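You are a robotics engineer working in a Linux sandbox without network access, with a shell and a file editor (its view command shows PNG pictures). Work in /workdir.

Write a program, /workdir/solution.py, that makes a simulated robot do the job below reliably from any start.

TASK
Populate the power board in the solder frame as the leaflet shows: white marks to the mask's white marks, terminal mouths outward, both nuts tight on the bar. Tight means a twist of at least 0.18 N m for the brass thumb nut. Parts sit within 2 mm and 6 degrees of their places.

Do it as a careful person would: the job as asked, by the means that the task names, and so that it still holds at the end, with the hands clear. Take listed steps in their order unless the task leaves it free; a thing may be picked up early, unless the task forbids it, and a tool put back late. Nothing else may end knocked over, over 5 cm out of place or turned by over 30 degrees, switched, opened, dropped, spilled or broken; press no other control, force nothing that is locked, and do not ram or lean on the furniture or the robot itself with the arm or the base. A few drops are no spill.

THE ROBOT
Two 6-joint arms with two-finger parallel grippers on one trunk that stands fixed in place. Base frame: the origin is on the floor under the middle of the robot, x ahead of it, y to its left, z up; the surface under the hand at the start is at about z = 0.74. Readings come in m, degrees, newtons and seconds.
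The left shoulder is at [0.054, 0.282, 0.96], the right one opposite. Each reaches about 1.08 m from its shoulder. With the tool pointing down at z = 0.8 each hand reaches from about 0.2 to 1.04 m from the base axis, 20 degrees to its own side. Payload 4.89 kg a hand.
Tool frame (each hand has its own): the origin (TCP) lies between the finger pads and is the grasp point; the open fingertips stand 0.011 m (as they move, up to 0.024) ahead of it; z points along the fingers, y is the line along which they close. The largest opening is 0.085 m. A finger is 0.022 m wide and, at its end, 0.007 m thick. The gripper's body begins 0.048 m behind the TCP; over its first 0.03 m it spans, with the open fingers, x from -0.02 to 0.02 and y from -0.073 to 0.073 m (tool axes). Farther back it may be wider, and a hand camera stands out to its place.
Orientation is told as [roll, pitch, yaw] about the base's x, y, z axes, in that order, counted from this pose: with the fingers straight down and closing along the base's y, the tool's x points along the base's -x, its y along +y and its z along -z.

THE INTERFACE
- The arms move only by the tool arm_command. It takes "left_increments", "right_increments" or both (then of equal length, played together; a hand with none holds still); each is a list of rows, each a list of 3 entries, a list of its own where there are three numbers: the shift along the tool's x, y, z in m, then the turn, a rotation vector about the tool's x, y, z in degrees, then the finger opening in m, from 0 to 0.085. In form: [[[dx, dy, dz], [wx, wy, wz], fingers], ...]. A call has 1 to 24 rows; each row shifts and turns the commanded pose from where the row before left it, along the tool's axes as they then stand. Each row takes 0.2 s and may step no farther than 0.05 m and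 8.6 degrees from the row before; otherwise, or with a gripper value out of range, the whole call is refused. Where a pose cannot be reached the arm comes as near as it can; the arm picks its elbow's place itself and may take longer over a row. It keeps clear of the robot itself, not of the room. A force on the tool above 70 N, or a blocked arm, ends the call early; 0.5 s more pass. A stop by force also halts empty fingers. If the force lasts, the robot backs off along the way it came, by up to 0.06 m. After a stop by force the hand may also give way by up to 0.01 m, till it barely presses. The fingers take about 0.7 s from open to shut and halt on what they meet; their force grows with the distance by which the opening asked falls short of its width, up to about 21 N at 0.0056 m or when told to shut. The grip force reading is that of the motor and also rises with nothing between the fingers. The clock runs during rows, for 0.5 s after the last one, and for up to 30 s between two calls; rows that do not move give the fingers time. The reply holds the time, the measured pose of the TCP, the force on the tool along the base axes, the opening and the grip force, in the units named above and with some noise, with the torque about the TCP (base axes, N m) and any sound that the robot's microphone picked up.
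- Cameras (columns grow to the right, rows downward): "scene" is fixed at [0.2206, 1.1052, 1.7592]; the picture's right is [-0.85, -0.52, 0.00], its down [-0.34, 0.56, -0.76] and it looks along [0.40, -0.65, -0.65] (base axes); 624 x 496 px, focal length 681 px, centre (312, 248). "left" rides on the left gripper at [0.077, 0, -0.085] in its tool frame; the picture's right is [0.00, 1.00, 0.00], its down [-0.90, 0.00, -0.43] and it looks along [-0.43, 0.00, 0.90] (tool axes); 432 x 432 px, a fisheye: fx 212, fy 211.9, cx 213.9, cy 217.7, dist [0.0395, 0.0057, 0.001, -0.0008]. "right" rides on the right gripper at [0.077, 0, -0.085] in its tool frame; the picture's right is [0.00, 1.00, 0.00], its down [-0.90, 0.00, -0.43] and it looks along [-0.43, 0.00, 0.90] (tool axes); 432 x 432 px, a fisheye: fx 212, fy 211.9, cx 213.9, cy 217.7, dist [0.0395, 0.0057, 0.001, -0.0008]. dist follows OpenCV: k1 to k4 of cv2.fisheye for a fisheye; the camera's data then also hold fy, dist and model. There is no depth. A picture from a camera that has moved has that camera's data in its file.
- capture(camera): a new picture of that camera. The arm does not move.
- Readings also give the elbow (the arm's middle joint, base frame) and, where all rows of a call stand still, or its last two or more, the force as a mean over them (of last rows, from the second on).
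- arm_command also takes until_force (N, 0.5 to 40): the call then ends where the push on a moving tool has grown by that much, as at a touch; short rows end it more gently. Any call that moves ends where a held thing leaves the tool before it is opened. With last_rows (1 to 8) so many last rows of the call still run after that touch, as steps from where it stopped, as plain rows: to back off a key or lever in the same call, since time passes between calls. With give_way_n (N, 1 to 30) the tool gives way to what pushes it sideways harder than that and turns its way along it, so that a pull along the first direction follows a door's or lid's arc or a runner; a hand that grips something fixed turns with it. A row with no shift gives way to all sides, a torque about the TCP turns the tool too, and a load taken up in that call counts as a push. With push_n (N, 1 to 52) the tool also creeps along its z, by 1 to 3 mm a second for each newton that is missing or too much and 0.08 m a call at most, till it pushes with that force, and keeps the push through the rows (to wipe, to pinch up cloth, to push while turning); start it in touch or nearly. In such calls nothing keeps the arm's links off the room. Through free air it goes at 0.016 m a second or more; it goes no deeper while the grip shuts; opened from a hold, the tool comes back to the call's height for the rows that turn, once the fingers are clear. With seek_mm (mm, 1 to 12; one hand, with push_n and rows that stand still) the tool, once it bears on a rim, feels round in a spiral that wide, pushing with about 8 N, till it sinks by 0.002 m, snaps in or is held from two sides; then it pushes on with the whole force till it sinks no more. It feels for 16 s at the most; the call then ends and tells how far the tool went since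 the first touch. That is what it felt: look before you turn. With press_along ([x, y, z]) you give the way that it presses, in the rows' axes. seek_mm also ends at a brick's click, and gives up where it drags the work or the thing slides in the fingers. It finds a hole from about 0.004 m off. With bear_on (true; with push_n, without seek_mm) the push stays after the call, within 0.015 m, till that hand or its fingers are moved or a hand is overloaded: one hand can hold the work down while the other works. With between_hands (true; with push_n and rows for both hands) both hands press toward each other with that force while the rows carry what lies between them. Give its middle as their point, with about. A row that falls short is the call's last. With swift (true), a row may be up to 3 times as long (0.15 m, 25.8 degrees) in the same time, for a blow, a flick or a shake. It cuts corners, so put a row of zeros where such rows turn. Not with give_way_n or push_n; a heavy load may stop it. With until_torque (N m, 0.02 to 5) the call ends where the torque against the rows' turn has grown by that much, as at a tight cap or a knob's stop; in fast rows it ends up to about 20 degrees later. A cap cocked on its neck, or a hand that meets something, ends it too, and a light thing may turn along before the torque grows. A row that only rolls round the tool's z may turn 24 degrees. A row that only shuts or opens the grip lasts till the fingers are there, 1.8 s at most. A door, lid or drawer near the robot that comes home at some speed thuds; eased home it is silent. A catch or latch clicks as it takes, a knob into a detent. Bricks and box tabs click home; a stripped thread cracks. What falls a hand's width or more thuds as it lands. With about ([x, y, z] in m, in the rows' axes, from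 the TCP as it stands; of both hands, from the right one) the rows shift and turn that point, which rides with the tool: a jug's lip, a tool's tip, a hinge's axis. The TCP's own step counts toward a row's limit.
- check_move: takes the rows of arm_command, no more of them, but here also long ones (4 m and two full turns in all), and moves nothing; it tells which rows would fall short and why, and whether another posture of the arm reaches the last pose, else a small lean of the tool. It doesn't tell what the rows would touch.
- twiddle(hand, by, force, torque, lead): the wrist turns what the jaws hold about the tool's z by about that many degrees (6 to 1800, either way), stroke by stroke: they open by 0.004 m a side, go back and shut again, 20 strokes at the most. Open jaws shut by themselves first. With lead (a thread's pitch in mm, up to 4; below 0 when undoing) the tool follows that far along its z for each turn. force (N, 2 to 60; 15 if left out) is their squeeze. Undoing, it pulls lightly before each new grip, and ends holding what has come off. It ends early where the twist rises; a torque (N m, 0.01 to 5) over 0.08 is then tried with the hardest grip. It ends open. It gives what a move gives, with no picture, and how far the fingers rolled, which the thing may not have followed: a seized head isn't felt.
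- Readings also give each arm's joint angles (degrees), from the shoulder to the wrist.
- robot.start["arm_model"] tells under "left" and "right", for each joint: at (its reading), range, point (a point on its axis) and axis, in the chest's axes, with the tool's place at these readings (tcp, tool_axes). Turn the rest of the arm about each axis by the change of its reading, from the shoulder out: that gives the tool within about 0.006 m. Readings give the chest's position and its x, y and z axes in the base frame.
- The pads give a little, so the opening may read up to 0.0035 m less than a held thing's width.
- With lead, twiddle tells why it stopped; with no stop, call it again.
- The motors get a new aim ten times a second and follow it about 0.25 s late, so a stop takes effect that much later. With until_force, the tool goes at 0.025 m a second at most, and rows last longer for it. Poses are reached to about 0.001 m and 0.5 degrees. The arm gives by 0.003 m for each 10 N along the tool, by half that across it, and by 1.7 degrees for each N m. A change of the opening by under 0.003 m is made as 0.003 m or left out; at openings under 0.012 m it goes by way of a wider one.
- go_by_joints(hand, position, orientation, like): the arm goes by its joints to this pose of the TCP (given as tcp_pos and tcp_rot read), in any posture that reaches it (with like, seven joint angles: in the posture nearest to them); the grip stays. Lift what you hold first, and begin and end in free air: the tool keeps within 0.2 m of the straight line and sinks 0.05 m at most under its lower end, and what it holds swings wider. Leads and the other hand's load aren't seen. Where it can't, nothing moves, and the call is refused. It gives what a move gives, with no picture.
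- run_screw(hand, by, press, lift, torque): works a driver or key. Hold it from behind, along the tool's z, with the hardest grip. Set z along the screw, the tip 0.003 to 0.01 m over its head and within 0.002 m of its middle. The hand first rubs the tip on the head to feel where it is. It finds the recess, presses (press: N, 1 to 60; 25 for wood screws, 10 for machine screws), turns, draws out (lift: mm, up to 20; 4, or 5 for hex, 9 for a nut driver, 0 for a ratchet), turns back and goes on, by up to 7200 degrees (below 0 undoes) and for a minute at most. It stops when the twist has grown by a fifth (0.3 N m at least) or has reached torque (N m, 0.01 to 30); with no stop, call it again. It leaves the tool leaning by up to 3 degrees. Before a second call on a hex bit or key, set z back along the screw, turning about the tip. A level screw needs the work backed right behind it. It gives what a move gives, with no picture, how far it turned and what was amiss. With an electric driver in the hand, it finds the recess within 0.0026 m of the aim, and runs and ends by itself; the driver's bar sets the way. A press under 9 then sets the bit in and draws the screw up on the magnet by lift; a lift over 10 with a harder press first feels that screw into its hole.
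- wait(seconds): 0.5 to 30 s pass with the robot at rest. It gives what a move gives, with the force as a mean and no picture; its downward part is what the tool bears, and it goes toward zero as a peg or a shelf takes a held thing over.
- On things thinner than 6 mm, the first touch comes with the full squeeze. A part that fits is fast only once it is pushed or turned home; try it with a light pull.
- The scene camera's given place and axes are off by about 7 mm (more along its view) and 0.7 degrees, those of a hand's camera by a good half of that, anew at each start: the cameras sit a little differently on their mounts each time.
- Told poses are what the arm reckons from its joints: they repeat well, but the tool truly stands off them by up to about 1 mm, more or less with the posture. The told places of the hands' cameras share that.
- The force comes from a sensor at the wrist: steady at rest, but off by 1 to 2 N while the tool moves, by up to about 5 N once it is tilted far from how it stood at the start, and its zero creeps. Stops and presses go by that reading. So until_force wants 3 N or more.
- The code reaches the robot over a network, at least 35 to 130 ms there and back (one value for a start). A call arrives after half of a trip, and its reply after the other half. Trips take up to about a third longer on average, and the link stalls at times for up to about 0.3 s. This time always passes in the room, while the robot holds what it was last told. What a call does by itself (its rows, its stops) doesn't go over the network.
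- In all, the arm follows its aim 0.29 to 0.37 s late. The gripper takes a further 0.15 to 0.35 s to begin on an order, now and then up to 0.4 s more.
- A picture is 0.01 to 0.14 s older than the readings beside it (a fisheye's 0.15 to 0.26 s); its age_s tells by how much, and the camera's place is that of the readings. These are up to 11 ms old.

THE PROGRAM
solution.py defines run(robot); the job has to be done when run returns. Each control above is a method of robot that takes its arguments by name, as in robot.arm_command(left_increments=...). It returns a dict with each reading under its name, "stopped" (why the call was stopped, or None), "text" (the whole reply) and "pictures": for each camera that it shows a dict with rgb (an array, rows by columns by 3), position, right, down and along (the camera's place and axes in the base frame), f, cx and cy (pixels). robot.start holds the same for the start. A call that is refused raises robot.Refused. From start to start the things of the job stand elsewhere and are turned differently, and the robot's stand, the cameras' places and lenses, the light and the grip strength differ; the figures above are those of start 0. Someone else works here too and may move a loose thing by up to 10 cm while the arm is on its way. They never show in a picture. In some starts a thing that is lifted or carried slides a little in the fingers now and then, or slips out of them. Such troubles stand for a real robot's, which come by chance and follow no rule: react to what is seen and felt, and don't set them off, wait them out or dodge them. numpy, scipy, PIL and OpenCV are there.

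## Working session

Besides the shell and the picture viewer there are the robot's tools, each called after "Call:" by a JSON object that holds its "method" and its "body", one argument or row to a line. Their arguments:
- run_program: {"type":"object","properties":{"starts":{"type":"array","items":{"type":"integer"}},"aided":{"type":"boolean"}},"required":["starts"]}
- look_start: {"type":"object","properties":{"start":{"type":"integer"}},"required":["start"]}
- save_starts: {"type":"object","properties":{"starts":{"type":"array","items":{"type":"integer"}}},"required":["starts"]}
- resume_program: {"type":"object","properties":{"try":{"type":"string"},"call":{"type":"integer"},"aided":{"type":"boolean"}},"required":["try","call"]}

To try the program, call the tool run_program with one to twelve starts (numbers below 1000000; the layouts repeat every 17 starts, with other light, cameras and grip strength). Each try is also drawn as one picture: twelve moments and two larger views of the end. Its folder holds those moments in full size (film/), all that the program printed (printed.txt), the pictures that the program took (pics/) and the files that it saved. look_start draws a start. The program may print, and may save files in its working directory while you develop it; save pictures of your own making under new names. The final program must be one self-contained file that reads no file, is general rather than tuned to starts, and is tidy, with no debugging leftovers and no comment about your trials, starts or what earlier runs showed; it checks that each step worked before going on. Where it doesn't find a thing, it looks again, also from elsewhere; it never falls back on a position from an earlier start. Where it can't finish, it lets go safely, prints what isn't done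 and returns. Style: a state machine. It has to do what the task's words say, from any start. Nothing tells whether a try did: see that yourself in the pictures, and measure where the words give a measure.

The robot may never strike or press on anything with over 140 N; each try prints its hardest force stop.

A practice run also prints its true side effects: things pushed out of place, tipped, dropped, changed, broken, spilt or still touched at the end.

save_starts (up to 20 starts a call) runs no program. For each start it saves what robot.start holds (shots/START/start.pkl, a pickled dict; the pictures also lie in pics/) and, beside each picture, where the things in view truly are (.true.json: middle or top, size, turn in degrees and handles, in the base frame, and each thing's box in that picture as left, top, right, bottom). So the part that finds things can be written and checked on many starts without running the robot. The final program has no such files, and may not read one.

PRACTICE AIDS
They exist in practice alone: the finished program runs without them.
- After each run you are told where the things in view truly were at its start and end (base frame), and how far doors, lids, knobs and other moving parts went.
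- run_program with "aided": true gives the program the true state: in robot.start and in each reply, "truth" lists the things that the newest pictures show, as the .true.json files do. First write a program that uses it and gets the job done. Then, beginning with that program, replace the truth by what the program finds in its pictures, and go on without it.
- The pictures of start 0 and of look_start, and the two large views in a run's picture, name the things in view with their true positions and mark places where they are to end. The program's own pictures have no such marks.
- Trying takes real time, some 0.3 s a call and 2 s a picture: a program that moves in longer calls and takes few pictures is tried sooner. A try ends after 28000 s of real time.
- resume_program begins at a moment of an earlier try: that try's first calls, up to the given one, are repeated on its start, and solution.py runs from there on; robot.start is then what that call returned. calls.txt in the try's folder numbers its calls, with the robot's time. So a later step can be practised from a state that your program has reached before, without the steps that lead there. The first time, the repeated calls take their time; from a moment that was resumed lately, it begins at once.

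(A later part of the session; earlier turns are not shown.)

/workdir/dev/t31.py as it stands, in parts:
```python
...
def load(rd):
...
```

```bash
cd /workdir; cat src/f_world.py
```

```text
# ---------------------------------------------------------------- what is known of the table

ROUGH, FINE, SEATED = 4 * MM, 0.8 * MM, 0.2 * MM
FARTHEST = 1.1
HEIGHTS = (0.0, 0.012, 0.024, 0.036, 0.048)
LARGE = {FRAME: 1, BOARD: 1, MASK: 1, BAR: 1, FOAM: 2}


class Thing:
    """One thing on the table; doubt is how far off its pose may be, seat its pose in the frame once it is put in."""

    def __init__(self, kind, T, doubt=ROUGH):
        self.kind, self.T, self.doubt = kind, T, doubt
        self.seat, self.tray, self.merit, self.sureness = None, None, 1.0, 0.0

    @property
    def at(self):
        return self.T[:3, 3]

    def bodies(self):
        return [put(self.T, solid) for solid in self.kind.solids]

    def distance(self, point):
        """How far its outline, seen from above, is from a point (below 0 inside)."""
        rim = put(self.T, self.kind.corners)[:, :2].astype(np.float32)
        return -cv2.pointPolygonTest(rim[hull_order(rim)], tuple(np.float64(point[:2])), True)

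    def covers(self, point):
        """Is the point under this plate?"""
        return self.distance(point) < 0 and put(inv(self.T), point)[2] < 0


def level(T, height):
    return flat(T[0, 3], T[1, 3], TABLE + height, yaw_of(T))


def views_of(point, views, count=4):
    """The nearest views that show this point."""
    shown = [view for view in views if view.clear(view.project(np.array([point])))[0]
             and unit(point - view.eye) @ view.T[:3, 2] > 0.6]
    return sorted(shown, key=lambda view: np.linalg.norm(view.eye - point))[:count]


def fit_mount(T, views):
    """From one camera's views of the frame near T: the share of edges that agree, its pose, the camera's correction."""
    def fit(start):
        x, share = fit_outline(views, FRAME.edges, lambda x, k: start @ twist(x),
                               [0.005, 0.005, 0.0002, 0.001, 0.001, 0.03] + [0.004] * 3 + [0.01] * 3,
                               (12, 8, 5, 3, 2, 1.5), lambda x: twist(x[6:]))
        return share, level(start @ twist(x), 0.0), twist(x[6:])

    fits = [fit(start) for start in T @ FRAME.turns]
    for way in range(0, 360, 60):
        if max(share for share, _, _ in fits) < 0.72:
            fits += [fit(shift(0.008 * around(float(way))) @ start) for start in T @ FRAME.turns]
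    return max(fits, key=lambda item: item[0])


class World:
    def __init__(self):
        self.things, self.failed_grips = [], []
        self.table = np.ones(CHART_SHAPE, bool)
        self.leaflet = shift(9, 0, 0)

    def all(self, kind):
        return [thing for thing in self.things if thing.kind is kind]

    def loose_parts(self):
        return [thing for thing in self.things if thing.kind in PARTS and thing.seat is None]

    @property
    def frame(self):
        return self.all(FRAME)[0]

    def fit_frame(self, views, rough=False):
        """Refit the frame, by its mask once that is in, and carry along what sits in it; False if it is not there."""
        guide = next((mask for mask in self.all(MASK) if mask.seat is not None), self.frame)
        seat = np.eye(4) if guide.seat is None else guide.seat
        guide.T = level(guide.T, seat[2, 3])
        if self.fit_large(guide, views, rough) < 0.5:
            return False
        self.move_frame(guide.T @ inv(seat))
        return True

    def move_frame(self, T):
        self.frame.T = T
        for thing in self.things:
            if thing.seat is not None:
                thing.T = T @ thing.seat

    def heights(self, things):
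        """A chart of the height of these things' tops."""
        image = np.zeros(CHART_SHAPE, np.float32)
        for body in sorted((body for thing in things for body in thing.bodies()), key=lambda body: body[:, 2].max()):
            paint(image, np.eye(4), body, float(body[:, 2].max() - TABLE))
        return image

    def ground(self):
        """A chart of the height of the plates that a part may lie on."""
        image = self.heights([thing for thing in self.things if thing.kind in LARGE])
        return cv2.morphologyEx(np.minimum(image, MASK_TOP * MM), cv2.MORPH_OPEN, disc(0.006))

    def leaflet_room(self, points):
        """How far points are from the leaning leaflet."""
        p = put(inv(self.leaflet), points)
        return np.maximum.reduce([abs(p[..., 0]) - LEAFLET_WIDTH * MM / 2, p[..., 2] - LEAFLET_HEIGHT * MM,
                                  p[..., 2] * LEAFLET_RUN / LEAFLET_HEIGHT - p[..., 1]])

    def unhidden(self, views, point, skip=None):
        """The views, with all that may stand between the camera and a small thing at this point marked as blocked."""
        walls = []
        for thing in self.things:
            if thing is not skip and thing.distance(point) < 0.07:
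                for body in thing.bodies():
                    planes = ConvexHull(body).equations
                    walls.append((body, planes[np.argmax(planes @ [*point, 1])]))
        return [view.without([body for body, wall in walls if wall @ [*view.eye, 1] < 0]) for view in views]

    def uncovered(self, views, large):
        """The views, with all that stands higher than a large thing's plate marked as blocked."""
        plate = TABLE if large.kind is FRAME else large.bodies()[0][:, 2].max()
        bodies = [body for thing in self.things if thing is not large and large.distance(thing.at) < 0.05
                  for body in thing.bodies() if body[:, 2].max() > plate]
        return [view.without(bodies) for view in views]

    def map_table(self, views):
        """Find the foot of the leaflet, and the cells of the chart that are table top in front of it."""
        bare = cv2.morphologyEx((chart(views, 0.0, "table") > 0).astype(np.uint8), cv2.MORPH_OPEN, disc(0.002))
        _, labels, stats, _ = cv2.connectedComponentsWithStats(cv2.morphologyEx(bare, cv2.MORPH_CLOSE, disc(0.006)))
        top = labels == 1 + np.argmax(stats[1:, cv2.CC_STAT_AREA])
        self.table = cv2.fillConvexPoly(np.zeros_like(bare), cv2.convexHull(cv2.findNonZero(bare * top)), 1)
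        white = np.where(self.table, chart(views, 0.0, "white"), -1).astype(np.float32)
        T, score = match_shape(white, [slab(LEAFLET_WIDTH, 24, 0, 1, (0, 12)) * MM],
                               [slab(LEAFLET_WIDTH + 50, 36, 0, 1, (0, 6)) * MM], np.arange(-130, -49, 2))
        if score > 0.25:
            self.leaflet = T
        self.table = (self.table > 0) & (self.leaflet_room(chart_points(0.0)) > 0.002)

    def fit_large(self, thing, views, rough=False):
        """Fit a large thing that lies level; returns the share of its edges that agree."""
        views = self.uncovered(views, thing)
        play, reaches_px = (0.005, (8, 5, 3, 2, 1.5)) if rough else (0.002, (4, 3, 2, 1.5))
        T, share = refine(thing.kind, thing.T, views, (play, play, 0.0005), (0.003, 0.003, 0.03), reaches_px)
        if share >= 0.5:
            thing.T = T
        return share

    def fit_leaning(self, thing, views, play, lean, roll, reaches_px):
        """A pose of a large thing that may lean (the bar also roll), and the share of its edges that agree."""
        spread = [play] * 3 + [roll if thing.kind is BAR else lean, lean, lean]
        x, share = fit_outline(self.uncovered(views, thing), thing.kind.edges, lambda x, k: thing.T @ twist(x),
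                               spread, reaches_px)
        return thing.T @ twist(x), share

    def fit_loose(self, thing, views, fallen=False):
        """Fit a large thing that may lie on something or on its side, a fallen bar also askew; returns the share of
        its edges that agree."""
        kind, starts, fits = thing.kind, [thing.T], []
        if fallen and kind is BAR:
            blue = [body for other in self.all(TRANSFORMER) for body in other.bodies()]
            starts += trace_bar([view.without(blue) for view in views], thing.at)
        for start, rest in product(starts, kind.rests):
            thing.T = start @ rest
            share = self.fit_large(thing, views, True)
            T, free_share = self.fit_leaning(thing, views, 0.006, 0.08, 0.3 if fallen else 0.003, (12, 8, 5, 3, 2, 1.5))
            T, share = (T, free_share) if free_share > max(share + 0.08, 0.5) else (thing.T, share)
            signs = sum(cue.judge(views, T @ kind.turns) for cue in kind.cues).max()
            fits.append((share + 0.5 * signs + 0.1 * (start is starts[0]), share, T))
        _, share, thing.T = max(fits, key=itemgetter(0))
        return share

    def in_window(self, thing):
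        """Does a part reach down into the mask?"""
        return thing.kind in PARTS and put(thing.T, np.vstack(thing.kind.solids))[:, 2].min() < TABLE + 16 * MM and any(
            mask.seat is not None and mask.distance(thing.at) < -0.008 for mask in self.all(MASK))

    def tray_of(self, thing):
        """The foam tray that a part's leads may stick in, or None."""
        tips = np.vstack([put(T, thing.kind.tips) for T in thing.T @ thing.kind.turns])
        tips = tips[tips[:, 2] > TABLE + 3 * MM]
        return next((tray for tray in self.all(FOAM) if tray is thing.tray
                     or inside(tray.bodies()[0], tips, 1.5 * MM if tray.distance(thing.at) < 0 else -MM).any()), None)

    def carried_tray(self, view, point, step):
        """The tray that has come along with a part which was lifted from this point by this step, or None."""
        for tray in self.all(FOAM):
            if tray.distance(point) < 0.02:
                stayed, came = (refine(FOAM, T, [view], 3 * MM, lean, (8, 5, 3, 2, 1.5))[1]
                                for T, lean in ((tray.T, 0.02), (step @ tray.T, 0.06)))
                if came > max(stayed + 0.2, 0.45):
                    return tray
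        return None

    def outline_views(self, views, thing):
        """The views, with all that may hide a part's outline marked as blocked."""
        views, sunk = self.unhidden(views, thing.at, thing), put(thing.T, np.vstack(thing.kind.solids))
        sunk[:, 2] = np.minimum(sunk[:, 2], TABLE + (MASK_TOP - 1) * MM)
        return [view.without([sunk], 0) for view in views] if self.in_window(thing) else views

    def confirm(self, thing, view):
        """Is the thing still where it was seen? Its place is set right by this one view."""
        views = self.uncovered([view], thing) if thing.kind in LARGE else self.unhidden([view], thing.at, thing)
        T, share = refine(thing.kind, thing.T, views, (MM, MM, 0.3 * MM), (0.005, 0.005, 0.02))
        looks = 0.1 if thing.kind in LARGE else likeness(thing.kind, T, views)[0]
        if share + 0.2 * looks < 0.52 or looks < 0.05 or outline_gap(thing.kind, T, thing.T) > 3.5 * MM:
            return False
        thing.T = T
        return True

    def fit_sunk(self, thing, views, askew=False):
        """Fit a part that stands in a window or on a post, or may hang there askew; False if it is not there."""
        kind, outlines = thing.kind, self.outline_views(views, thing)
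        T, share = refine(kind, thing.T, outlines, (0.3 * MM, 0.3 * MM, 2 * MM), 0.02, (6, 4, 3, 2, 1.5))
        leans = [(0, 0)] + [(12, way) for way in range(0, 360, 60)]
        for lift, (lean, way) in product((3, 7) if askew and share < 0.6 else (), leans):
            start = nudged(thing.T, np.r_[0, 0, lift * MM, np.radians(lean) * around(float(way))])
            other, more = refine(kind, start, outlines, 2 * MM, 0.1)
            T, share = (other, more - 0.12) if more - 0.12 > share else (T, share)
        if share < (0.45 if len(views) == 1 else 0.37) or likeness(kind, T, outlines).mean() < 0:
            return False
        views, trust = self.unhidden(views, thing.at, thing), 0.3 * (kind is TERMINAL and not askew)
        thing.T, thing.sureness = (T, 9.0) if kind is NUT else orient(kind, T, views, trust)
        return True

    def misplacement(self, thing, seat, views):
        """How far (m) the views show the thing beside or above this pose in the frame, and by how many degrees
        turned; None if they don't show it there."""
        kind = thing.kind
        thing.T = self.frame.T @ seat
        self.fit_frame(views)
        goal = thing.T = self.frame.T @ seat
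        if kind in LARGE:
            T, share = self.fit_leaning(thing, views, 1.5 * MM, 0.02, 0.003, (6, 4, 3, 2, 1.5))
            if share < 0.35:
                return None
            thing.T, thing.sureness = T, 9.0
        elif not self.fit_sunk(thing, views):
            return None
        off = put(thing.T, kind.solids[0]) - put(goal, kind.solids[0]) if kind in LARGE else [thing.at - goal[:3, 3]]
        return (max(np.linalg.norm(np.mean(off, 0)[:2]), np.max(off, 0)[2] - MM),
                min(angle_between(thing.T @ turn(Z, yaw), goal) for yaw in kind.alike))

    def find_large(self, kind, views, heights=(0.0,)):
        """Look for the things of a large kind on the whole table, lying at about one of these heights."""
        self.things = [thing for thing in self.things if thing.kind is not kind]
        charts = [np.where(self.table, chart(views, height + kind.solids[0][:, 2].max() - kind.bottom, kind.colour), -1)
                  .astype(np.float32) for height in heights]
        fit = self.fit_loose if len(heights) > 1 else partial(self.fit_large, rough=True)
        for _ in range(LARGE[kind]):
            rivals = []
            for height, evidence in zip(heights, charts):
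                T, score = match_flat(kind, evidence)
                near = views_of(T[:3, 3], views) or views
                for half in kind.turns if score >= 0.25 else ():
                    thing = Thing(kind, raised(T, height) @ half)
                    rivals.append((fit(thing, near) - 0.05 * (height > 0), thing, near))
            if rivals:
                _, thing, near = max(rivals, key=lambda rival: rival[0])
                thing.T = orient(kind, thing.T, near)[0]
                self.things.append(thing)
                paint(charts[0], thing.T, kind.corners, -1.0)

    def fit_part(self, thing, views):
        """Refit a part where it was last seen; False if the pictures do not all show it there."""
        views = self.outline_views(views_of(thing.at, views, 5), thing)
        if not views:
            return True
        T, share = refine(thing.kind, thing.T, views, thing.doubt + MM, 60 * thing.doubt, (3, 2, 1.5))
        looks = likeness(thing.kind, T, views).min()
        if share + 0.2 * looks < 0.57 or looks < 0.15:
            return False
        thing.T = T
        return True

    def has_room(self, kind, T, ground):
        """Can a part be at this pose without sinking into the ground or into what is known to stand there?"""
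        corners, at = np.vstack(kind.solids), T[:3, 3]
        near = [thing for thing in self.things
                if thing.distance(at) < 0.02 and (thing.kind in LARGE or thing.doubt < ROUGH)]
        return (put(T, corners)[:, 2].min() > TABLE + cv2.erode(ground, disc(0.006))[chart_cells(at)] - 0.012
                and not any(thing.kind in (BOARD, MASK) and thing.covers(at) for thing in near)
                and not any(inside(body, at[None], MM)[0] or inside(body, put(T, 0.5 * corners), -2 * MM).any()
                            for thing in near for body in thing.bodies()[thing.kind is MASK:]))

    def identify(self, colour, point, views, doubt):
        """The part of this colour that best explains what shows near a point, or None."""
        views = views_of(point, views)
        if len(views) < 2:
            return None
        views_at = partial(self.unhidden, views)
        ground = self.ground()
        levels = [float(image[chart_cells(point)]) for image in (ground, cv2.dilate(ground, disc(0.016)))]
        fits = [(*locate_part(kind, views_at, point, *levels), kind) for kind in PARTS
                if kind.shades[0] == colour or kind in (PURPLE, TERMINAL, NUT) and colour == "black"]
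        T, merit, kind = max(fits, key=lambda fit: fit[1])
        if merit < (1.0 if doubt == FINE else 0.92) or not self.has_room(kind, T, ground):
            return None
        thing = Thing(kind, T, doubt)
        thing.merit = merit
        thing.T, thing.sureness = orient(kind, T, views_at(thing.at))
        return thing

    def spots(self, views, colour, centre, radius, faintest=0.43):
        """The middles of the patches within the radius that have this colour and no known cause."""
        ground = self.ground() + 0.008
        points = chart_points(ground)
        area = (np.linalg.norm(points[..., :2] - centre[:2], axis=2) < radius) & (points[..., 0] < FARTHEST)
        known = [body for thing in self.things if thing.distance(centre) < radius + 0.05
                 for body, shade in zip(thing.bodies(), thing.kind.shades)
                 if thing.kind in PARTS or set(shade.split()) & set(colour.split())]
        evidence = chart([view.without(known, 3) for view in views], ground, colour, 0.55 if radius > 0.5 else 0.3)
        area &= cv2.erode(self.table.astype(np.uint8), disc(0.01)) > 0
        patches = cv2.morphologyEx(((evidence > 0) & area).astype(np.float32), cv2.MORPH_CLOSE, disc(0.002))
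        smooth = cv2.GaussianBlur(patches, (0, 0), 2.8)
        peaks = (smooth > faintest) & (smooth >= cv2.dilate(smooth, disc(0.014)))
        return points[peaks][np.argsort(-smooth[peaks])]

    def find_parts(self, views, centre, radius, close=0.0):
        """Add the parts that show within the radius and are not known yet; the views are close-ups up to close."""
        for colour in dict.fromkeys(kind.colour for kind in (FILM, PURPLE, TRANSFORMER, NUT, CHOKE, BIG, TERMINAL)):
            tried = []
            for point in self.spots(views, colour, centre, radius):
                if (all(thing.distance(point) > 0.004 for thing in self.things if thing.kind in PARTS)
                        and all(np.linalg.norm(point - other) > 0.012 for other in tried)):
                    tried.append(point)
                    doubt = FINE if np.linalg.norm((point - centre)[:2]) < close else ROUGH
                    thing = self.identify(colour.split()[0], point, views, doubt)
                    self.things += [thing] if thing else []

    def suspect(self, kind, views, centre, radius):
        """Take the plainest patches of a kind's colour that nothing explains for such parts, until a closer look."""
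        for point in self.spots(views, kind.colour, centre, radius, 0.3)[:3]:
            if all(thing.distance(point) > 0.004 for thing in self.things if thing.kind in PARTS):
                self.things.append(Thing(kind, shift(point)))
                self.things[-1].merit = 0.5

    def follow_tray(self, tray, views):
        """Find a tray again that has been pushed or turned; False if it does not show near its old place."""
        near = np.linalg.norm(CHART_GRID - tray.at[:2], axis=-1) < 0.2
        evidence = np.where(near, chart(views, np.ptp(FOAM.corners[:, 2]), FOAM.colour), -1).astype(np.float32)
        moved = Thing(FOAM, match_flat(FOAM, evidence)[0])
        if self.fit_large(moved, views, True) < 0.45:
            return False
        tray.T = moved.T
        return True

    def renew(self, views, centre, close):
        """Bring the loose things near a point up to date from close-ups of it."""
        for large in self.all(FOAM) + [bar for bar in self.all(BAR) if bar.doubt == ROUGH]:
            if large.distance(centre) < 0.04:
                found = self.fit_large(large, views, True) >= 0.5 or large.kind is FOAM and self.follow_tray(large, views)
                large.doubt = FINE if found else ROUGH
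        for thing in self.loose_parts():
            shown = np.linalg.norm((thing.at - centre)[:2]) < close
            if shown and not (thing.doubt == FINE and self.fit_part(thing, views)):
                self.things.remove(thing)
        self.find_parts(views, centre, close + 0.07, close + 0.01)


class Relief:
    """For each height near a place: how far each spot is from the things that stand that high."""

    STEP, HALF, FAR = 0.5 * MM, 320, 12 * MM

    def __init__(self, world, centre, skip=None):
        self.world, self.corner = world, centre[:2] - self.HALF * self.STEP
        blocks = sorted(((body[:, 2].max() + thing.doubt + MM, body, thing.doubt) for thing in world.things
                         if thing is not skip and thing.distance(centre) < 0.17 for body in thing.bodies()),
                        key=lambda item: -item[0])
        layers = [np.full((2 * self.HALF,) * 2, self.FAR, np.float16)]
        for _, body, doubt in blocks:
            cells = ((body[:, :2] - self.corner) / self.STEP)[:, ::-1]
            free = np.ones(layers[0].shape, np.uint8)
            cv2.fillPoly(free, [np.round(cells[hull_order(cells)] * 8).astype(np.int32)], 0, shift=3)
            room = cv2.distanceTransform(free, cv2.DIST_L2, 5) * self.STEP - doubt
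            layers.append(np.minimum(layers[-1], np.minimum(room, self.FAR).astype(np.float16)))
        self.layers = np.array(layers + [-layers[0]])
        self.depths = -np.array([top for top, _, _ in blocks] + [TABLE + 0.8 * MM])

    def room(self, tools, points):
        """For a stack of tool poses, the least room beside these points of the tool."""
        p = points.astype(np.float32) @ tools[:, :3, :3].transpose(0, 2, 1).astype(np.float32)
        p += tools[:, None, :3, 3]
        cells = np.clip((p[..., :2] - self.corner) / self.STEP + 0.5, 0, 2 * self.HALF - 1).astype(np.int32)
        room = self.layers[np.searchsorted(self.depths, -p[..., 2]), cells[..., 0], cells[..., 1]].min(1)
        return np.minimum(room, self.world.leaflet_room(p[:, ::3]).min(1) - 0.008)
```

```bash
cd /workdir; ls runs | tail -30; ls runs/044_start112; grep -n "purple" runs/044_start112/log.txt | head -40; ls shots | head -80 | tr '\n' ' '
```

```text
038_start38
038_start40
038_start41
038_start42
038_start43
039_start36
040_start38
041_start51
041_start53
041_start55
041_start56
041_start58
041_start62
042_start62
043_start100
043_start101
043_start102
043_start103
043_start104
043_start106
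043_start107
043_start108
044_start109
044_start110
044_start111
044_start112
044_start113
044_start114
044_start115
044_start116
calls.pkl
calls.txt
film
film.png
log.txt
pics
printed.txt
snaps.pkl
solution.py
12:    identify purple [1018.   14.] purple capacitor@[1018.   13.  749.] z[-0.16 -0.99 -0.  ] x[-0.87  0.14  0.47] m1.76 s0.6
13:    identify purple [730. 194.] purple capacitor@[727. 192. 749.] z[-0.34 -0.94  0.  ] x[ 0.93 -0.34 -0.12] m1.60 s0.1
327:#414 t1046 CHOOSE purple capacitor
328:#414 t1046 LOOK purple capacitor
329:    identify purple [1018.   14.] purple capacitor@[1017.   14.  749.] z[-0.16 -0.99 -0.  ] x[-0.89  0.14  0.42] m1.88 s0.6
331:#422 t1064 PLAN purple capacitor
332:#422 t1064 SHOVE purple capacitor
333:#422 t1064 CHOOSE purple capacitor
334:#422 t1064 LOOK purple capacitor
335:    identify purple [1018.   14.] purple capacitor@[1017.   14.  749.] z[-0.15 -0.99 -0.  ] x[-0.86  0.13  0.48] m1.84 s0.2
337:#435 t1113 PLAN purple capacitor
338:#435 t1113 SHOVE purple capacitor
339:#435 t1113 CHOOSE purple capacitor
340:#435 t1113 LOOK purple capacitor
341:    identify purple [1018.   16.] purple capacitor@[1017.   14.  749.] z[-0.17 -0.99 -0.  ] x[-0.83  0.14  0.54] m1.76 s0.3
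344:#453 t1167 PLAN purple capacitor
345:#453 t1167 SHOVE purple capacitor
346:#453 t1167 CHOOSE purple capacitor
347:#453 t1167 LOOK purple capacitor
348:    identify purple [728. 194.] purple capacitor@[728. 192. 749.] z[-0.34 -0.94 -0.  ] x[ 0.93 -0.34 -0.16] m1.83 s0.4
350:#465 t1201 PLAN purple capacitor
352:#465 t1201 PICK purple capacitor
357:#472 t1215 CARRY purple capacitor
358:#472 t1215 HAND_OVER purple capacitor
363:#486 t1239 CARRY purple capacitor
364:#486 t1239 PUT_IN purple capacitor
373:#494 t1261 CHECK purple capacitor
376:#500 t1269 STRAIGHTEN purple capacitor
379:#506 t1282 CHECK purple capacitor
382:Step 6: the purple capacitor is in its place.
383:#512 t1290 CHOOSE purple capacitor
384:#512 t1290 LOOK purple capacitor
385:    identify purple [1018.   16.] purple capacitor@[1018.   14.  749.] z[-0.16 -0.99 -0.  ] x[-0.82  0.13  0.56] m1.73 s0.6
387:#520 t1308 PLAN purple capacitor
388:#520 t1308 SHOVE purple capacitor
389:#520 t1308 CHOOSE purple capacitor
390:#520 t1308 LOOK purple capacitor
391:    identify purple [1018.   16.] purple capacitor@[1018.   14.  749.] z[-0.17 -0.99 -0.  ] x[-0.82  0.14  0.56] m1.76 s0.6
394:#528 t1329 PLAN purple capacitor
395:#528 t1329 SHOVE purple capacitor
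0 1 10 11 12 13 14 15 16 2 4 5 6 7 8 9 
```

```bash
cd /workdir; cat src/b_robot_model.py; cat dev/harness.py
```

```text
# ---------------------------------------------------------------- the arms and the grippers

SIDES = ("left", "right")
TABLE = 0.74
HAND_DOWN = np.diag([-1.0, 1.0, -1.0])
LENS = np.array([0.077, 0.0, -0.085])
LENS_AXES = np.array([[0, 1, 0], [-0.9027, 0, -0.4302], [-0.4302, 0, 0.9027]]).T
HIP = np.array([0.06, 0.42, 0.96])
UPPER_ARM, FOREARM, ARM_OFFSET, WRIST_LINK, TOOL_LENGTH = 0.425, 0.392, 0.134, 0.1, 0.242
WRIST_RADIUS, WIDEST = 0.06, 0.085


def tool_pose(position, rpy):
    return pose(Rotation.from_euler("xyz", rpy, degrees=True).as_matrix() @ HAND_DOWN, position)


def posture(side, T):
    """Inverse kinematics for a stack of tool poses: the joints that matter, the reach to spare and the
    height of the wrist's underside."""
    mirror = np.array([1, 1 if side == "left" else -1, 1])
    x, z = T[..., :3, 0] * mirror, T[..., :3, 2] * mirror
    centre = T[..., :3, 3] * mirror - TOOL_LENGTH * z - HIP
    radius = np.maximum(np.hypot(centre[..., 0], centre[..., 1]), ARM_OFFSET)
    heading = np.degrees(np.arctan2(centre[..., 1], centre[..., 0]) + np.arcsin(ARM_OFFSET / radius))
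    out, across = around(heading), around(heading + 90)
    link = unit(np.cross(z, across))
    wrist = centre - WRIST_LINK * link
    far, high = np.sum(wrist * out, -1), wrist[..., 2]
    stretch = np.hypot(far, high)
    return dict(spare=np.minimum(UPPER_ARM + FOREARM - stretch, stretch - 0.25),
                swing=np.degrees(np.arcsin(np.clip(np.sum(z * across, -1), -1, 1))),
                nod=np.degrees(np.arctan2(link[..., 2], np.sum(link * out, -1))),
                roll=np.degrees(np.arctan2(np.sum(x * np.cross(z, link), -1), -np.sum(x * link, -1))),
                underside=np.minimum(high, centre[..., 2]) + HIP[2] - WRIST_RADIUS,
                centre=(centre + HIP) * mirror, across=across * mirror)


def reaches(side, T, spare=0.006):
    q = posture(side, T)
    return ((q["spare"] > spare) & (q["underside"] > TABLE + 0.04)
            & (abs(q["swing"]) < 72) & (abs(q["nod"]) < 80) & (abs(q["roll"]) < 166))


def tip_reach(gap):
    """How far the fingertips stand ahead of the TCP at this opening."""
    return np.sqrt(0.0571 ** 2 - (gap / 2 - 0.0055) ** 2) - 0.0325


def block(xs, ys, zs):
    return np.array([[x, y, z] for x in xs for y in ys for z in zs], float)


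def drum(radius, z0, z1, sides=32, at=(0, 0)):
    ring = around(np.arange(sides) * 360 / sides) * radius + [*at, 0]
    return np.vstack([ring + z0 * Z, ring + z1 * Z])


def gripper_pieces(gap):
    """The gripper as convex pieces (their corners in the tool frame); the two pads come first."""
    h, tip = gap / 2 / MM, tip_reach(gap) / MM
    knuckle = -68 - 20 * (gap / WIDEST) ** 1.3
    finger = [
        block((-11, 11), (h, h + 7), (tip - 38, tip)),
        np.vstack([block((-8, 8), (h + 6, h + 11.5), [tip - 5.5]),
                   block((-9, 9), (h + 6, h + 14.5), (tip - 15, tip - 38))]),
        np.vstack([block((-10, 10), (h + 6, h + 14.5), [tip - 29]),
                   block((-13.5, 13.5), (h + 1, h + 31), (tip - 47, tip - 56))]),
        np.vstack([block((-18, 18), (h + 1.5, h + 14), (tip - 39, tip - 50)), block((-20, 20), (7, 20), (-72, -84))]),
        np.vstack([block((-12, 12), (h + 19, h + 31), (tip - 46, tip - 56)),
                   block((-12, 12), (30, 69), (knuckle - 7, knuckle + 6))])]
    pieces = [piece * [1, sign, 1] for piece in finger for sign in (1, -1)]
    pieces += [np.vstack([block((-17, 17), (-22, 22), [-51]), block((-20, 20), (-42, 42), (-82, -100))]),
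               drum(39, -290, -97, 12),
               block((-58, -30), (-20, 20), (-140, -88)),
               block((-17, 17), (-17, 17), (-36, -2)) @ LENS_AXES.T + LENS / MM,
               np.vstack([block([36], (-8, 8), (-132, -118)), block([85], (-8, 8), (-108, -94))])]
    return [piece * MM for piece in pieces]

# dev harness: records replies, logs states, snapshots the job. MODE in /workdir/dev/cfg.py
import io, os, builtins, traceback, zlib
exec(open('/workdir/dev/base.py').read())
CFG={}; exec(open('/workdir/dev/cfg.py').read(),CFG)
KINDS={k.name:k for k in list(PARTS)+list(LARGE)}
CLS=dict(Job=Job,Arm=Arm,World=World,Thing=Thing,Step=Step,Grips=Grips,View=View)
def _mk(n): return CLS[n].__new__(CLS[n])
class Pk(pickle.Pickler):
    def persistent_id(s,o):
        if isinstance(o,Kind): return ('kind',o.name)
        if isinstance(o,Rec): return ('robot',)
        if isinstance(o,type) and o.__name__ in CLS: return ('cls',o.__name__)
        if o is _mk: return ('mk',)
    def reducer_override(s,o):
        if type(o).__name__ in CLS and not isinstance(o,type): return _mk,(type(o).__name__,),o.__dict__
        return NotImplemented
def dumps(o): b=io.BytesIO(); Pk(b).dump(o); return zlib.compress(b.getvalue(),1)
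def loads(b,robot):
    u=pickle.Unpickler(io.BytesIO(zlib.decompress(b))); u.persistent_load=lambda p: KINDS[p[1]] if p[0]=='kind' else robot if p[0]=='robot' else _mk if p[0]=='mk' else CLS[p[1]]
    return u.load()
class Stop(BaseException): pass
class Refused_(Exception): pass
class Rec:
    def __init__(s,robot,n=0,replay=None):
        s.r,s.n,s.replay=robot,n,replay; s.clock=(robot.start['clock'] if robot else 0); s.truth={}
        s.start=robot.start if robot else replay[0][2]; s.Refused=robot.Refused if robot else Refused_
        s.f=open('calls.pkl','wb') if robot else None
        if robot: s.keep('start',{},s.start)
    def keep(s,name,kw,r):
        r=dict(r); r['pictures']={k:dict(p,rgb=cv2.imencode('.png',np.ascontiguousarray(p['rgb']))[1]) for k,p in (r.get('pictures') or {}).items() if name=='capture'}
        pickle.dump((s.n,name,kw,r),s.f); s.f.flush()
    def call(s,name,kw):
        if s.replay:
            if s.n+1 not in s.replay or s.replay[s.n+1][0]!=name: raise Stop('diverged at %d'%(s.n+1))
            s.n+=1; r=dict(s.replay[s.n][2]); r['pictures']={k:dict(p,rgb=cv2.imdecode(p['rgb'],1)) for k,p in r['pictures'].items()}
        else:
            r=getattr(s.r,name)(**kw); s.n+=1; s.keep(name,kw,r)
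        s.clock=r.get('clock',s.clock); s.last=r
        if name=='capture' and r.get('truth'): s.truth=r['truth']
        side=[k[:-11] for k in kw if k.endswith('_increments')]
        snd=[l for l in r['text'].split('\n') if 'sound' in l.lower() or 'hear' in l.lower() or 'microph' in l.lower()]
        if side and (r['stopped'] or snd): log('    #%d %s %s F%s %s %s'%(s.n,side[0],{k:v for k,v in kw.items() if 'incr' not in k and k!='press_along'},r[side[0]+'_contact_force'],(r['stopped'] or '')[:170].replace('stopped in ',''),snd or ''))
        return r
    def __getattr__(s,name):
        if name.startswith('__'): raise AttributeError(name)
        return lambda **kw: s.call(name,kw)
LOG=[None]; _print=builtins.print
def log(*a): _print(*a,file=LOG[0],flush=True)
print=log
def mm(v): return (np.array(v)*1000).round(1)
def six(T): return np.r_[T[:3,3]*1000,np.degrees(cv2.Rodrigues(T[:3,:3])[0].ravel())].round(1)
def tilt(T): return round(float(np.degrees(np.arccos(np.clip(abs(T[2,2]),0,1)))))
def show(t): return '%s@%s z%s x%s m%.2f s%.1f'%(t.kind.name,mm(t.at).round(),t.T[:3,2].round(2),t.T[:3,0].round(2),t.merit,t.sureness)
CROPS=[]
def hook(cls,name,after):
    f=getattr(cls,name)
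    def g(self,*a,**k):
        pre=copy.copy(getattr(a[0],'T',None)) if a and isinstance(a[0],Thing) else copy.copy(getattr(self,'grip',None))
        r=f(self,*a,**k); after(self,a,r,pre); return r
    setattr(cls,name,g)
def crop(views,T,kind,text,tools=None):
    if CFG.get('CROPS'):
        for i,v in enumerate(views):
            P=T if tools is None else tools[i]
            CROPS.append(zoom(v,P[:3,3],.065 if kind in PARTS else .3,CFG.get('SIZE',200),[(P,kind.edges+kind.borders)],put(P,[[-.008,0,kind.top]]),True,text))
def h_grip(a,args,r,pre):
    d=a.grip@inv(pre); log('    fit_grip',a.side,len(args[0]),'share %.2f'%r[0],'move',mm(a.grip[:3,3]-pre[:3,3]),six(d)[3:],'off',mm(r[1]),'gap',mm(a.gap))
    crop(args[0],None,a.held.kind,'grip #%d %.2f'%(a.robot.n,r[0]),[v.tool@a.grip if v.arm is a else shift(r[1])@a.held.T for v in args[0]])
hook(Arm,'fit_grip',h_grip)
hook(Arm,'feel',lambda a,args,r,pre: log('    feel short %.1f'%(r*1000),*args[1:]))
hook(Arm,'shut',lambda a,args,r,pre: log('    shut',r,'gap',mm(a.gap),'width',mm(args[1]),'F',a.force))
hook(World,'confirm',lambda w,a,r,pre:(log('    confirm',r,mm(a[0].at-pre[:3,3])),crop([a[1]],a[0].T,a[0].kind,'confirm %s'%r)))
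hook(World,'misplacement',lambda w,a,r,pre:(log('    sits',len(a[2]),r and '%.1fmm %.1fdeg'%(r[0]*1000,r[1]),six(a[0].T@inv(w.frame.T@a[1]))[3:],mm(a[0].at-(w.frame.T@a[1])[:3,3]),'s%.2f'%a[0].sureness),crop(a[2],a[0].T,a[0].kind,'sits')))
def h_truth(w,a,r,pre):
    tr=ROB[0].truth if ROB[0] else None
    if tr and a[0].kind in PARTS:
        t=min(tr,key=lambda t:np.linalg.norm(np.array(t['centre'])[:2]-a[0].at[:2])); g=w.frame.T@a[1]
        log('    TRUE',t['name'],mm(np.array(t['centre'])-g[:3,3]),'yaw-goal %.1f'%wrap(t['yaw']-yaw_of(g)),'tilt',t['tilt'])
ROB=[None]
hook(World,'misplacement',h_truth)
hook(World,'fit_large',lambda w,a,r,pre: log('    fit_large',a[0].kind.name,len(a[1]),'%.2f'%r,mm(a[0].at-pre[:3,3]),'yaw %.2f'%wrap(yaw_of(a[0].T)-yaw_of(pre))))
hook(World,'identify',lambda w,a,r,pre:(log('    identify',a[0],mm(a[1][:2]),r and show(r)),r and a[3]==FINE and crop(views_of(a[1],a[2]),r.T,r.kind,'id %.2f s%.1f'%(r.merit,r.sureness))))
hook(Job,'seat',lambda j,a,r,pre: log('    seat',r,'off',mm((j.arm.T-a[0])[:3,3]),'F',j.arm.force,'tilt',tilt(j.arm.T)))
hook(Job,'plan',lambda j,a,r,pre: r=='pick' and log('    plan',j.arm.side,'tilt',tilt(j.thing.T@j.grip.tools[0]),'w',mm(j.grip.widths),'merit',j.grip.merits.round(2),'spot',None if j.spot is None else mm(j.spot[:3,3])))
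hook(Job,'calibrate',lambda j,a,r,pre: log('    mounts',*[(six(x.mount),x.cast) for x in j.arms.values()],'leaflet',mm(j.world.leaflet[:3,3]),'station',j.station,*['\n      '+show(t) for t in j.world.things if t.kind in LARGE]))
STATES='calibrate review survey find_frame choose look plan shove pick draw_out look_again carry inspect hand_over put_in check straighten put_aside set_down take_nut tighten find_dropped recover finish'.split()+CFG.get('MORE',[])
SNAP=[None]; COUNT={}
def wrap_state(name):
    f=getattr(Job,name)
    def g(j):
        rob=j.arms['left'].robot; COUNT[name]=COUNT.get(name,0)+1
        if SNAP[0]: pickle.dump((rob.n,name,dumps(j)),SNAP[0]); SNAP[0].flush()
        ROB[0]=rob
        if name=='choose' and CFG.get('FIRST'): CFG['FIRST'](j,globals())
        if CFG.get('STOP') and CFG['STOP'](j,name,rob): raise Stop('stop rule')
        if CFG.get('SKIP') and name in('choose','look','look_again') and j.todo and j.step.tries>CFG['SKIP'] and not any(a.held for a in j.arms.values()):
            log('STOP SKIPPED',j.step.kind.name)
            if j.step.kind in LARGE: raise Stop('stuck')
            j.todo.pop(0); j.surveys=1; return 'choose'
        log('#%d t%.0f %s %s%s'%(rob.n,rob.clock,name.upper(),j.thing.kind.name if j.thing and name!='choose' else j.todo and j.step.kind.name,' (aside)'*j.aside))
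        return f(j)
    setattr(Job,name,g)
for _n in STATES: wrap_state(_n)
def stream(p):
    f=open(p,'rb')
    while True:
        try: yield pickle.load(f)
        except EOFError: return
def snapshot(rundir,n,robot,state=None):
    return loads([b for k,s,b in stream(f'/workdir/runs/{rundir}/snaps.pkl') if k==n and state in(None,s)][0],robot)
def drive(j):
    try: j.run()
    except Stop as e: log('STOP',e)
    except Exception: log(traceback.format_exc()); _print(traceback.format_exc()[-700:])
def run(robot):
    LOG[0]=open('log.txt','w'); SNAP[0]=open('snaps.pkl','wb'); t0=time.time(); c0=time.process_time()
    if robot.start['clock']>0.5:
        d,n,*s=CFG['RESUME']; rec=Rec(robot,n); j=snapshot(d,n,rec,*s)
        if CFG.get('TWEAK'): CFG['TWEAK'](j,globals())
    else: rec=Rec(robot); j=Job(rec)
    drive(j)
    if CROPS: pickle.dump([cv2.imencode('.png',c)[1] for c in CROPS],open('crops.pkl','wb'))
    _print('left',[s.kind.name for s in j.todo],'setbacks',j.setbacks,{k:v for k,v in COUNT.items() if k in('survey','find_frame','look_again','inspect','hand_over','put_aside','find_dropped','straighten','set_down')},'real %.0f cpu %.0f'%(time.time()-t0,time.process_time()-c0))
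def replay(rundir,n=0,state=None):
    calls={k:(name,kw,r) for k,name,kw,r in stream(f'/workdir/runs/{rundir}/calls.pkl')}; calls[0]=calls[min(calls)]
    rec=Rec(None,n,calls); return snapshot(rundir,n,rec,state)
_sp=Arm.spin
def _spin(a,poses,**o):
    M=a.torque[2]; r=_sp(a,poses,**o)
    if a.opening==0: log('    spin',len(poses),o.get('until_torque'),'stop' if r else '-','gap',mm(a.gap),'F',a.force,'Mz %.2f'%(a.torque[2]-M),'z %.1f'%(a.T[2,3]*1000),'tilt',tilt(a.T))
    return r
Arm.spin=_spin
Grips.rake=0.0

_ta=Arm.torque_about; TW=[]
def _tq(a,p):
    r=_ta(a,p); TW.append(r)
    if len(TW)==11: log('    twists',(TW-np.linspace(TW[0],TW[-1],11)).round(2),'idle %.2f %.2f'%(TW[0],TW[-1])); TW.clear()
    return r
Arm.torque_about=_tq
hook(World,'fit_leaning',lambda w,a,r,pre: log('    fit_leaning sits',a[0].kind.name,'%.2f'%r[1]))

# practice only: let go of the held thing in mid-carry, to exercise the recovery
_send=Arm.send; DROPPED=[]; JOB=[None]
_jr=Job.run
def _run(j): JOB[0]=j; _jr(j)
Job.run=_run
def _drop_send(a,poses,still=0,**o):
    j=JOB[0]; p=CFG.get('DROP',{}).get(a.held.kind.name,CFG.get('DROP',{}).get('parts',0) if a.held.kind in PARTS else 0) if a.held else 0
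    if p and j and not o and len(poses)>CFG.get('ROWS',6) and not a.partner.held and DROPPED.count(len(j.todo))<CFG.get('TIMES',1) and j.state in('put_in','put_aside','hand_over','inspect'):
        rng=np.random.default_rng([a.robot.n,int(abs(a.world.frame.at[1])*1e2),CFG.get('SEED',0)])
        if rng.random()<p:
            DROPPED.append(len(j.todo)); k=int(rng.integers(0,max(min(len(poses),22)-2,1))); rows=[]; last=a.aim
            for i,T in enumerate(poses[:k+3]):
                s=inv(last)@T; last=T
                rows.append([s[:3,3].tolist(),np.degrees(cv2.Rodrigues(s[:3,:3])[0].ravel()).tolist(),0.0 if i<k else a.width+.012])
            a.robot.arm_command(**{a.side+'_increments':rows})
            a.note(a.robot.arm_command(**{a.side+'_increments':[[[0.]*3,[0.]*3,0.0]]*3})); a.aim=a.T
            log('    INJECTED drop at',mm(a.held.at).round(),'gap',mm(a.gap))
            if a.gap<a.width-5*MM: raise Dropped('the %s slipped out'%a.held.kind.name)
            return a.follow([poses[-1]],still=still)
    return _send(a,poses,still,**o)
Arm.send=_drop_send
def h_dropped(j,a,r,pre):
    tr=j.arms['left'].robot.truth
    for t in tr or []:
        if j.thing.kind.name.split()[0] in t['name'].split(): log('    TRUE now',t['name'],mm(t['centre']),t['yaw'],t['tilt'])
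hook(Job,'find_dropped',h_dropped)
Thing.tray=None
Job.misses=0; Job.review_due=False; Job.done=[]; Step.thing=None
World.failed_grips=[]
```

```bash
cd /workdir; for d in runs/*; do s=${d##*start}; if [ $((s % 17)) -eq 10 ]; then echo $d; grep -n "purple" $d/log.txt | head -24 | cut -c1-170; grep -A3 mounts $d/log.txt | head -3 | cut -c1-220; fi; done 2>/dev/null | head -120
```

```text
runs/023_start10
11:    identify purple [1018.   16.] purple capacitor@[1017.   15.  749.] z[-0.16 -0.99  0.  ] x[-0.87  0.14  0.47] m1.67 s0.3
12:    identify purple [728. 194.] purple capacitor@[726. 192. 749.] z[ 0.35  0.94 -0.  ] x[ 0.93 -0.35 -0.1 ] m1.47 s0.0
307:#392 t826 CHOOSE purple capacitor
308:#392 t826 LOOK purple capacitor
309:    identify purple [1016.   16.] purple capacitor@[1016.   14.  748.] z[-0.15 -0.99 -0.  ] x[-0.89  0.14  0.44] m1.80 s0.1
311:#410 t873 PLAN purple capacitor
313:#411 t883 PICK purple capacitor
318:#419 t898 CARRY purple capacitor
319:#419 t898 PUT_ASIDE purple capacitor
322:#426 t915 LOOK_AGAIN purple capacitor
323:#426 t915 LOOK purple capacitor
324:    identify purple [722.  -4.] purple capacitor@[722.  -1. 749.] z[0.6 0.8 0. ] x[ 0.8  -0.6   0.05] m1.72 s0.4
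326:#441 t949 PLAN purple capacitor
328:#442 t955 PICK purple capacitor
333:#449 t967 CARRY purple capacitor
334:#449 t967 HAND_OVER purple capacitor
339:#463 t990 CARRY purple capacitor
340:#463 t990 PUT_IN purple capacitor
347:#470 t1004 CHECK purple capacitor
350:    TRUE purple capacitor [-0.2 -0.  -1.6] yaw-goal 1.2 tilt 0
351:#477 t1018 CHOOSE purple capacitor
352:#477 t1018 LOOK purple capacitor
353:    identify purple [730. 194.] purple capacitor@[727. 192. 750.] z[-0.34 -0.94  0.  ] x[ 0.94 -0.34 -0.1 ] m1.73 s0.3
358:#494 t1064 PLAN purple capacitor
    mounts (array([-3.7, -6.2, -1.5, -0. ,  0.1, -0.2]), array([-0.014, -0.095], dtype=float32)) (array([ 4.5, -2.3,  0.7,  0. , -0. , -0.1]), array([-0.033, -0.093], dtype=float32)) leaflet [1073.   33.  740.] station [
      frame@[893.  91. 740.] z[0. 0. 1.] x[-0. -1.  0.] m1.00 s0.0 
      foam@[ 769. -190.  741.] z[ 0.01 -0.    1.  ] x[0. 1. 0.] m1.00 s0.0 
runs/035_start27
11:    identify purple [1016.   14.] purple capacitor@[1017.   14.  749.] z[-0.16 -0.99  0.  ] x[-0.89  0.14  0.42] m1.69 s0.3
12:    identify purple [730. 192.] purple capacitor@[727. 191. 749.] z[-0.36 -0.93  0.  ] x[ 0.93 -0.36 -0.1 ] m1.50 s0.5
245:    identify purple [766. 174.] purple capacitor@[768. 176. 749.] z[-0.03 -1.    0.  ] x[ 0.74 -0.02  0.67] m1.63 s0.1
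388:#473 t1162 CHOOSE purple capacitor
389:#473 t1162 LOOK purple capacitor
390:    identify purple [1016.   12.] purple capacitor@[1016.   13.  749.] z[-0.15 -0.99 -0.  ] x[-0.76  0.12  0.64] m1.89 s0.3
391:#486 t1193 PLAN purple capacitor
393:#486 t1193 PICK purple capacitor
398:#493 t1211 CARRY purple capacitor
399:#493 t1211 PUT_ASIDE purple capacitor
403:#500 t1228 LOOK_AGAIN purple capacitor
404:#500 t1228 LOOK purple capacitor
405:    identify purple [710.  18.] purple capacitor@[710.  21. 749.] z[0.6 0.8 0. ] x[ 0.79 -0.6   0.12] m1.70 s0.2
408:#514 t1271 PLAN purple capacitor
410:#515 t1277 PICK purple capacitor
415:#522 t1289 CARRY purple capacitor
416:#522 t1289 HAND_OVER purple capacitor
421:#536 t1311 CARRY purple capacitor
422:#536 t1311 PUT_IN purple capacitor
424:Setback in state put_in: the purple capacitor slipped out
425:#538 t1316 FIND_DROPPED purple capacitor
426:    identify purple [786. -32.] purple capacitor@[792. -28. 763.] z[-0.97 -0.25  0.  ] x[-0.25  0.97  0.  ] m1.46 s0.0
433:    identify black [794.  -4.] purple capacitor@[796. -24. 765.] z[-0.97 -0.23  0.08] x[-0.24  0.96 -0.17] m1.06 s0.0
438:    identify black [794.  -4.] purple capacitor@[796. -24. 765.] z[ 0.97  0.23 -0.08] x[-0.24  0.96 -0.17] m1.06 s0.0
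    mounts (array([ 1.6,  1.4, -7.7, -0.4,  0.3, -0.3]), array([-0.069, -0.043], dtype=float32)) (array([ 4.8,  0.6, -2.8,  0.3, -0.2, -0.1]), array([ 0.003, -0.12 ], dtype=float32)) leaflet [1073.   33.  740.] station [
      frame@[894.  89. 740.] z[0. 0. 1.] x[-0. -1.  0.] m1.00 s0.0 
      foam@[ 768. -190.  740.] z[ 0. -0.  1.] x[0.01 1.   0.  ] m1.00 s0.0 
runs/044_start112
12:    identify purple [1018.   14.] purple capacitor@[1018.   13.  749.] z[-0.16 -0.99 -0.  ] x[-0.87  0.14  0.47] m1.76 s0.6
13:    identify purple [730. 194.] purple capacitor@[727. 192. 749.] z[-0.34 -0.94  0.  ] x[ 0.93 -0.34 -0.12] m1.60 s0.1
327:#414 t1046 CHOOSE purple capacitor
328:#414 t1046 LOOK purple capacitor
329:    identify purple [1018.   14.] purple capacitor@[1017.   14.  749.] z[-0.16 -0.99 -0.  ] x[-0.89  0.14  0.42] m1.88 s0.6
331:#422 t1064 PLAN purple capacitor
332:#422 t1064 SHOVE purple capacitor
333:#422 t1064 CHOOSE purple capacitor
334:#422 t1064 LOOK purple capacitor
335:    identify purple [1018.   14.] purple capacitor@[1017.   14.  749.] z[-0.15 -0.99 -0.  ] x[-0.86  0.13  0.48] m1.84 s0.2
337:#435 t1113 PLAN purple capacitor
338:#435 t1113 SHOVE purple capacitor
339:#435 t1113 CHOOSE purple capacitor
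340:#435 t1113 LOOK purple capacitor
341:    identify purple [1018.   16.] purple capacitor@[1017.   14.  749.] z[-0.17 -0.99 -0.  ] x[-0.83  0.14  0.54] m1.76 s0.3
344:#453 t1167 PLAN purple capacitor
345:#453 t1167 SHOVE purple capacitor
346:#453 t1167 CHOOSE purple capacitor
347:#453 t1167 LOOK purple capacitor
348:    identify purple [728. 194.] purple capacitor@[728. 192. 749.] z[-0.34 -0.94 -0.  ] x[ 0.93 -0.34 -0.16] m1.83 s0.4
350:#465 t1201 PLAN purple capacitor
352:#465 t1201 PICK purple capacitor
357:#472 t1215 CARRY purple capacitor
358:#472 t1215 HAND_OVER purple capacitor
    mounts (array([ 1.8,  5.4,  0.8,  0.2,  0.1, -0.4]), array([ 0.004, -0.089], dtype=float32)) (array([ 1.5,  1.6,  2.8, -0.1, -0.6,  0.4]), array([ 0.029, -0.09 ], dtype=float32)) leaflet [1073.   37.  740.] station [
      frame@[894.  90. 740.] z[0. 0. 1.] x[-0. -1.  0.] m1.00 s0.0 
      foam@[771. 390. 741.] z[-0.  0.  1.] x[ 0.  1. -0.] m1.00 s0.0 
```

```bash
cd /workdir; python3 - <<'EOF'
import json,glob
for s in [0,1,2,4,5,6,7,8,9,10,11,12,13,14,15,16]:
    f=glob.glob(f'shots/{s}/**/*scene*.true.json',recursive=True)
    if not f: print(s,'none'); continue
    t=json.load(open(f[0]))
    t=t if isinstance(t,list) else t.get('things',t)
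    fr=[x for x in t if 'frame' in x['name']]
    far=[(x['name'],[round(v*1000) for v in x['centre'][:2]]) for x in t if x['centre'][0]>0.95 and 'leaflet' not in x['name']]
    print(s,[[round(v*1000) for v in x['centre'][:2]] for x in fr],far)
EOF
```

```text
0 [[895, 100]] [('large black capacitor', [1028, 220]), ('purple capacitor', [1006, 130]), ('bare power board', [962, 515])]
1 [[842, 170]] []
2 [[870, 119]] [('brown placement mask', [975, -286])]
4 [[895, 150]] [('blue transformer', [1045, 265]), ('large black capacitor', [1021, 341]), ('purple capacitor', [1030, -5]), ('bare power board', [969, 483]), ('brown placement mask', [994, -165])]
5 [[900, 58]] [('upright copper choke', [1034, -9])]
6 [[860, 178]] [('bare power board', [992, 493])]
7 [[872, 61]] []
8 [[845, 50]] []
9 [[867, 106]] [('bare power board', [959, 472])]
10 [[894, 90]] [('purple capacitor', [1017, 16]), ('bare power board', [1091, 489])]
11 [[895, 186]] []
12 [[837, 62]] [('blue transformer', [959, 239]), ('red film capacitor', [957, 112]), ('bare power board', [963, 463]), ('brown placement mask', [972, -240])]
13 [[862, -24]] [('bare power board', [970, 335])]
14 [[865, 73]] []
15 [[880, 51]] [('upright copper choke', [1027, 97]), ('bare power board', [966, 356]), ('brown placement mask', [1032, -267])]
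16 [[840, -27]] [('purple capacitor', [973, -191]), ('bare power board', [1012, 329])]
```

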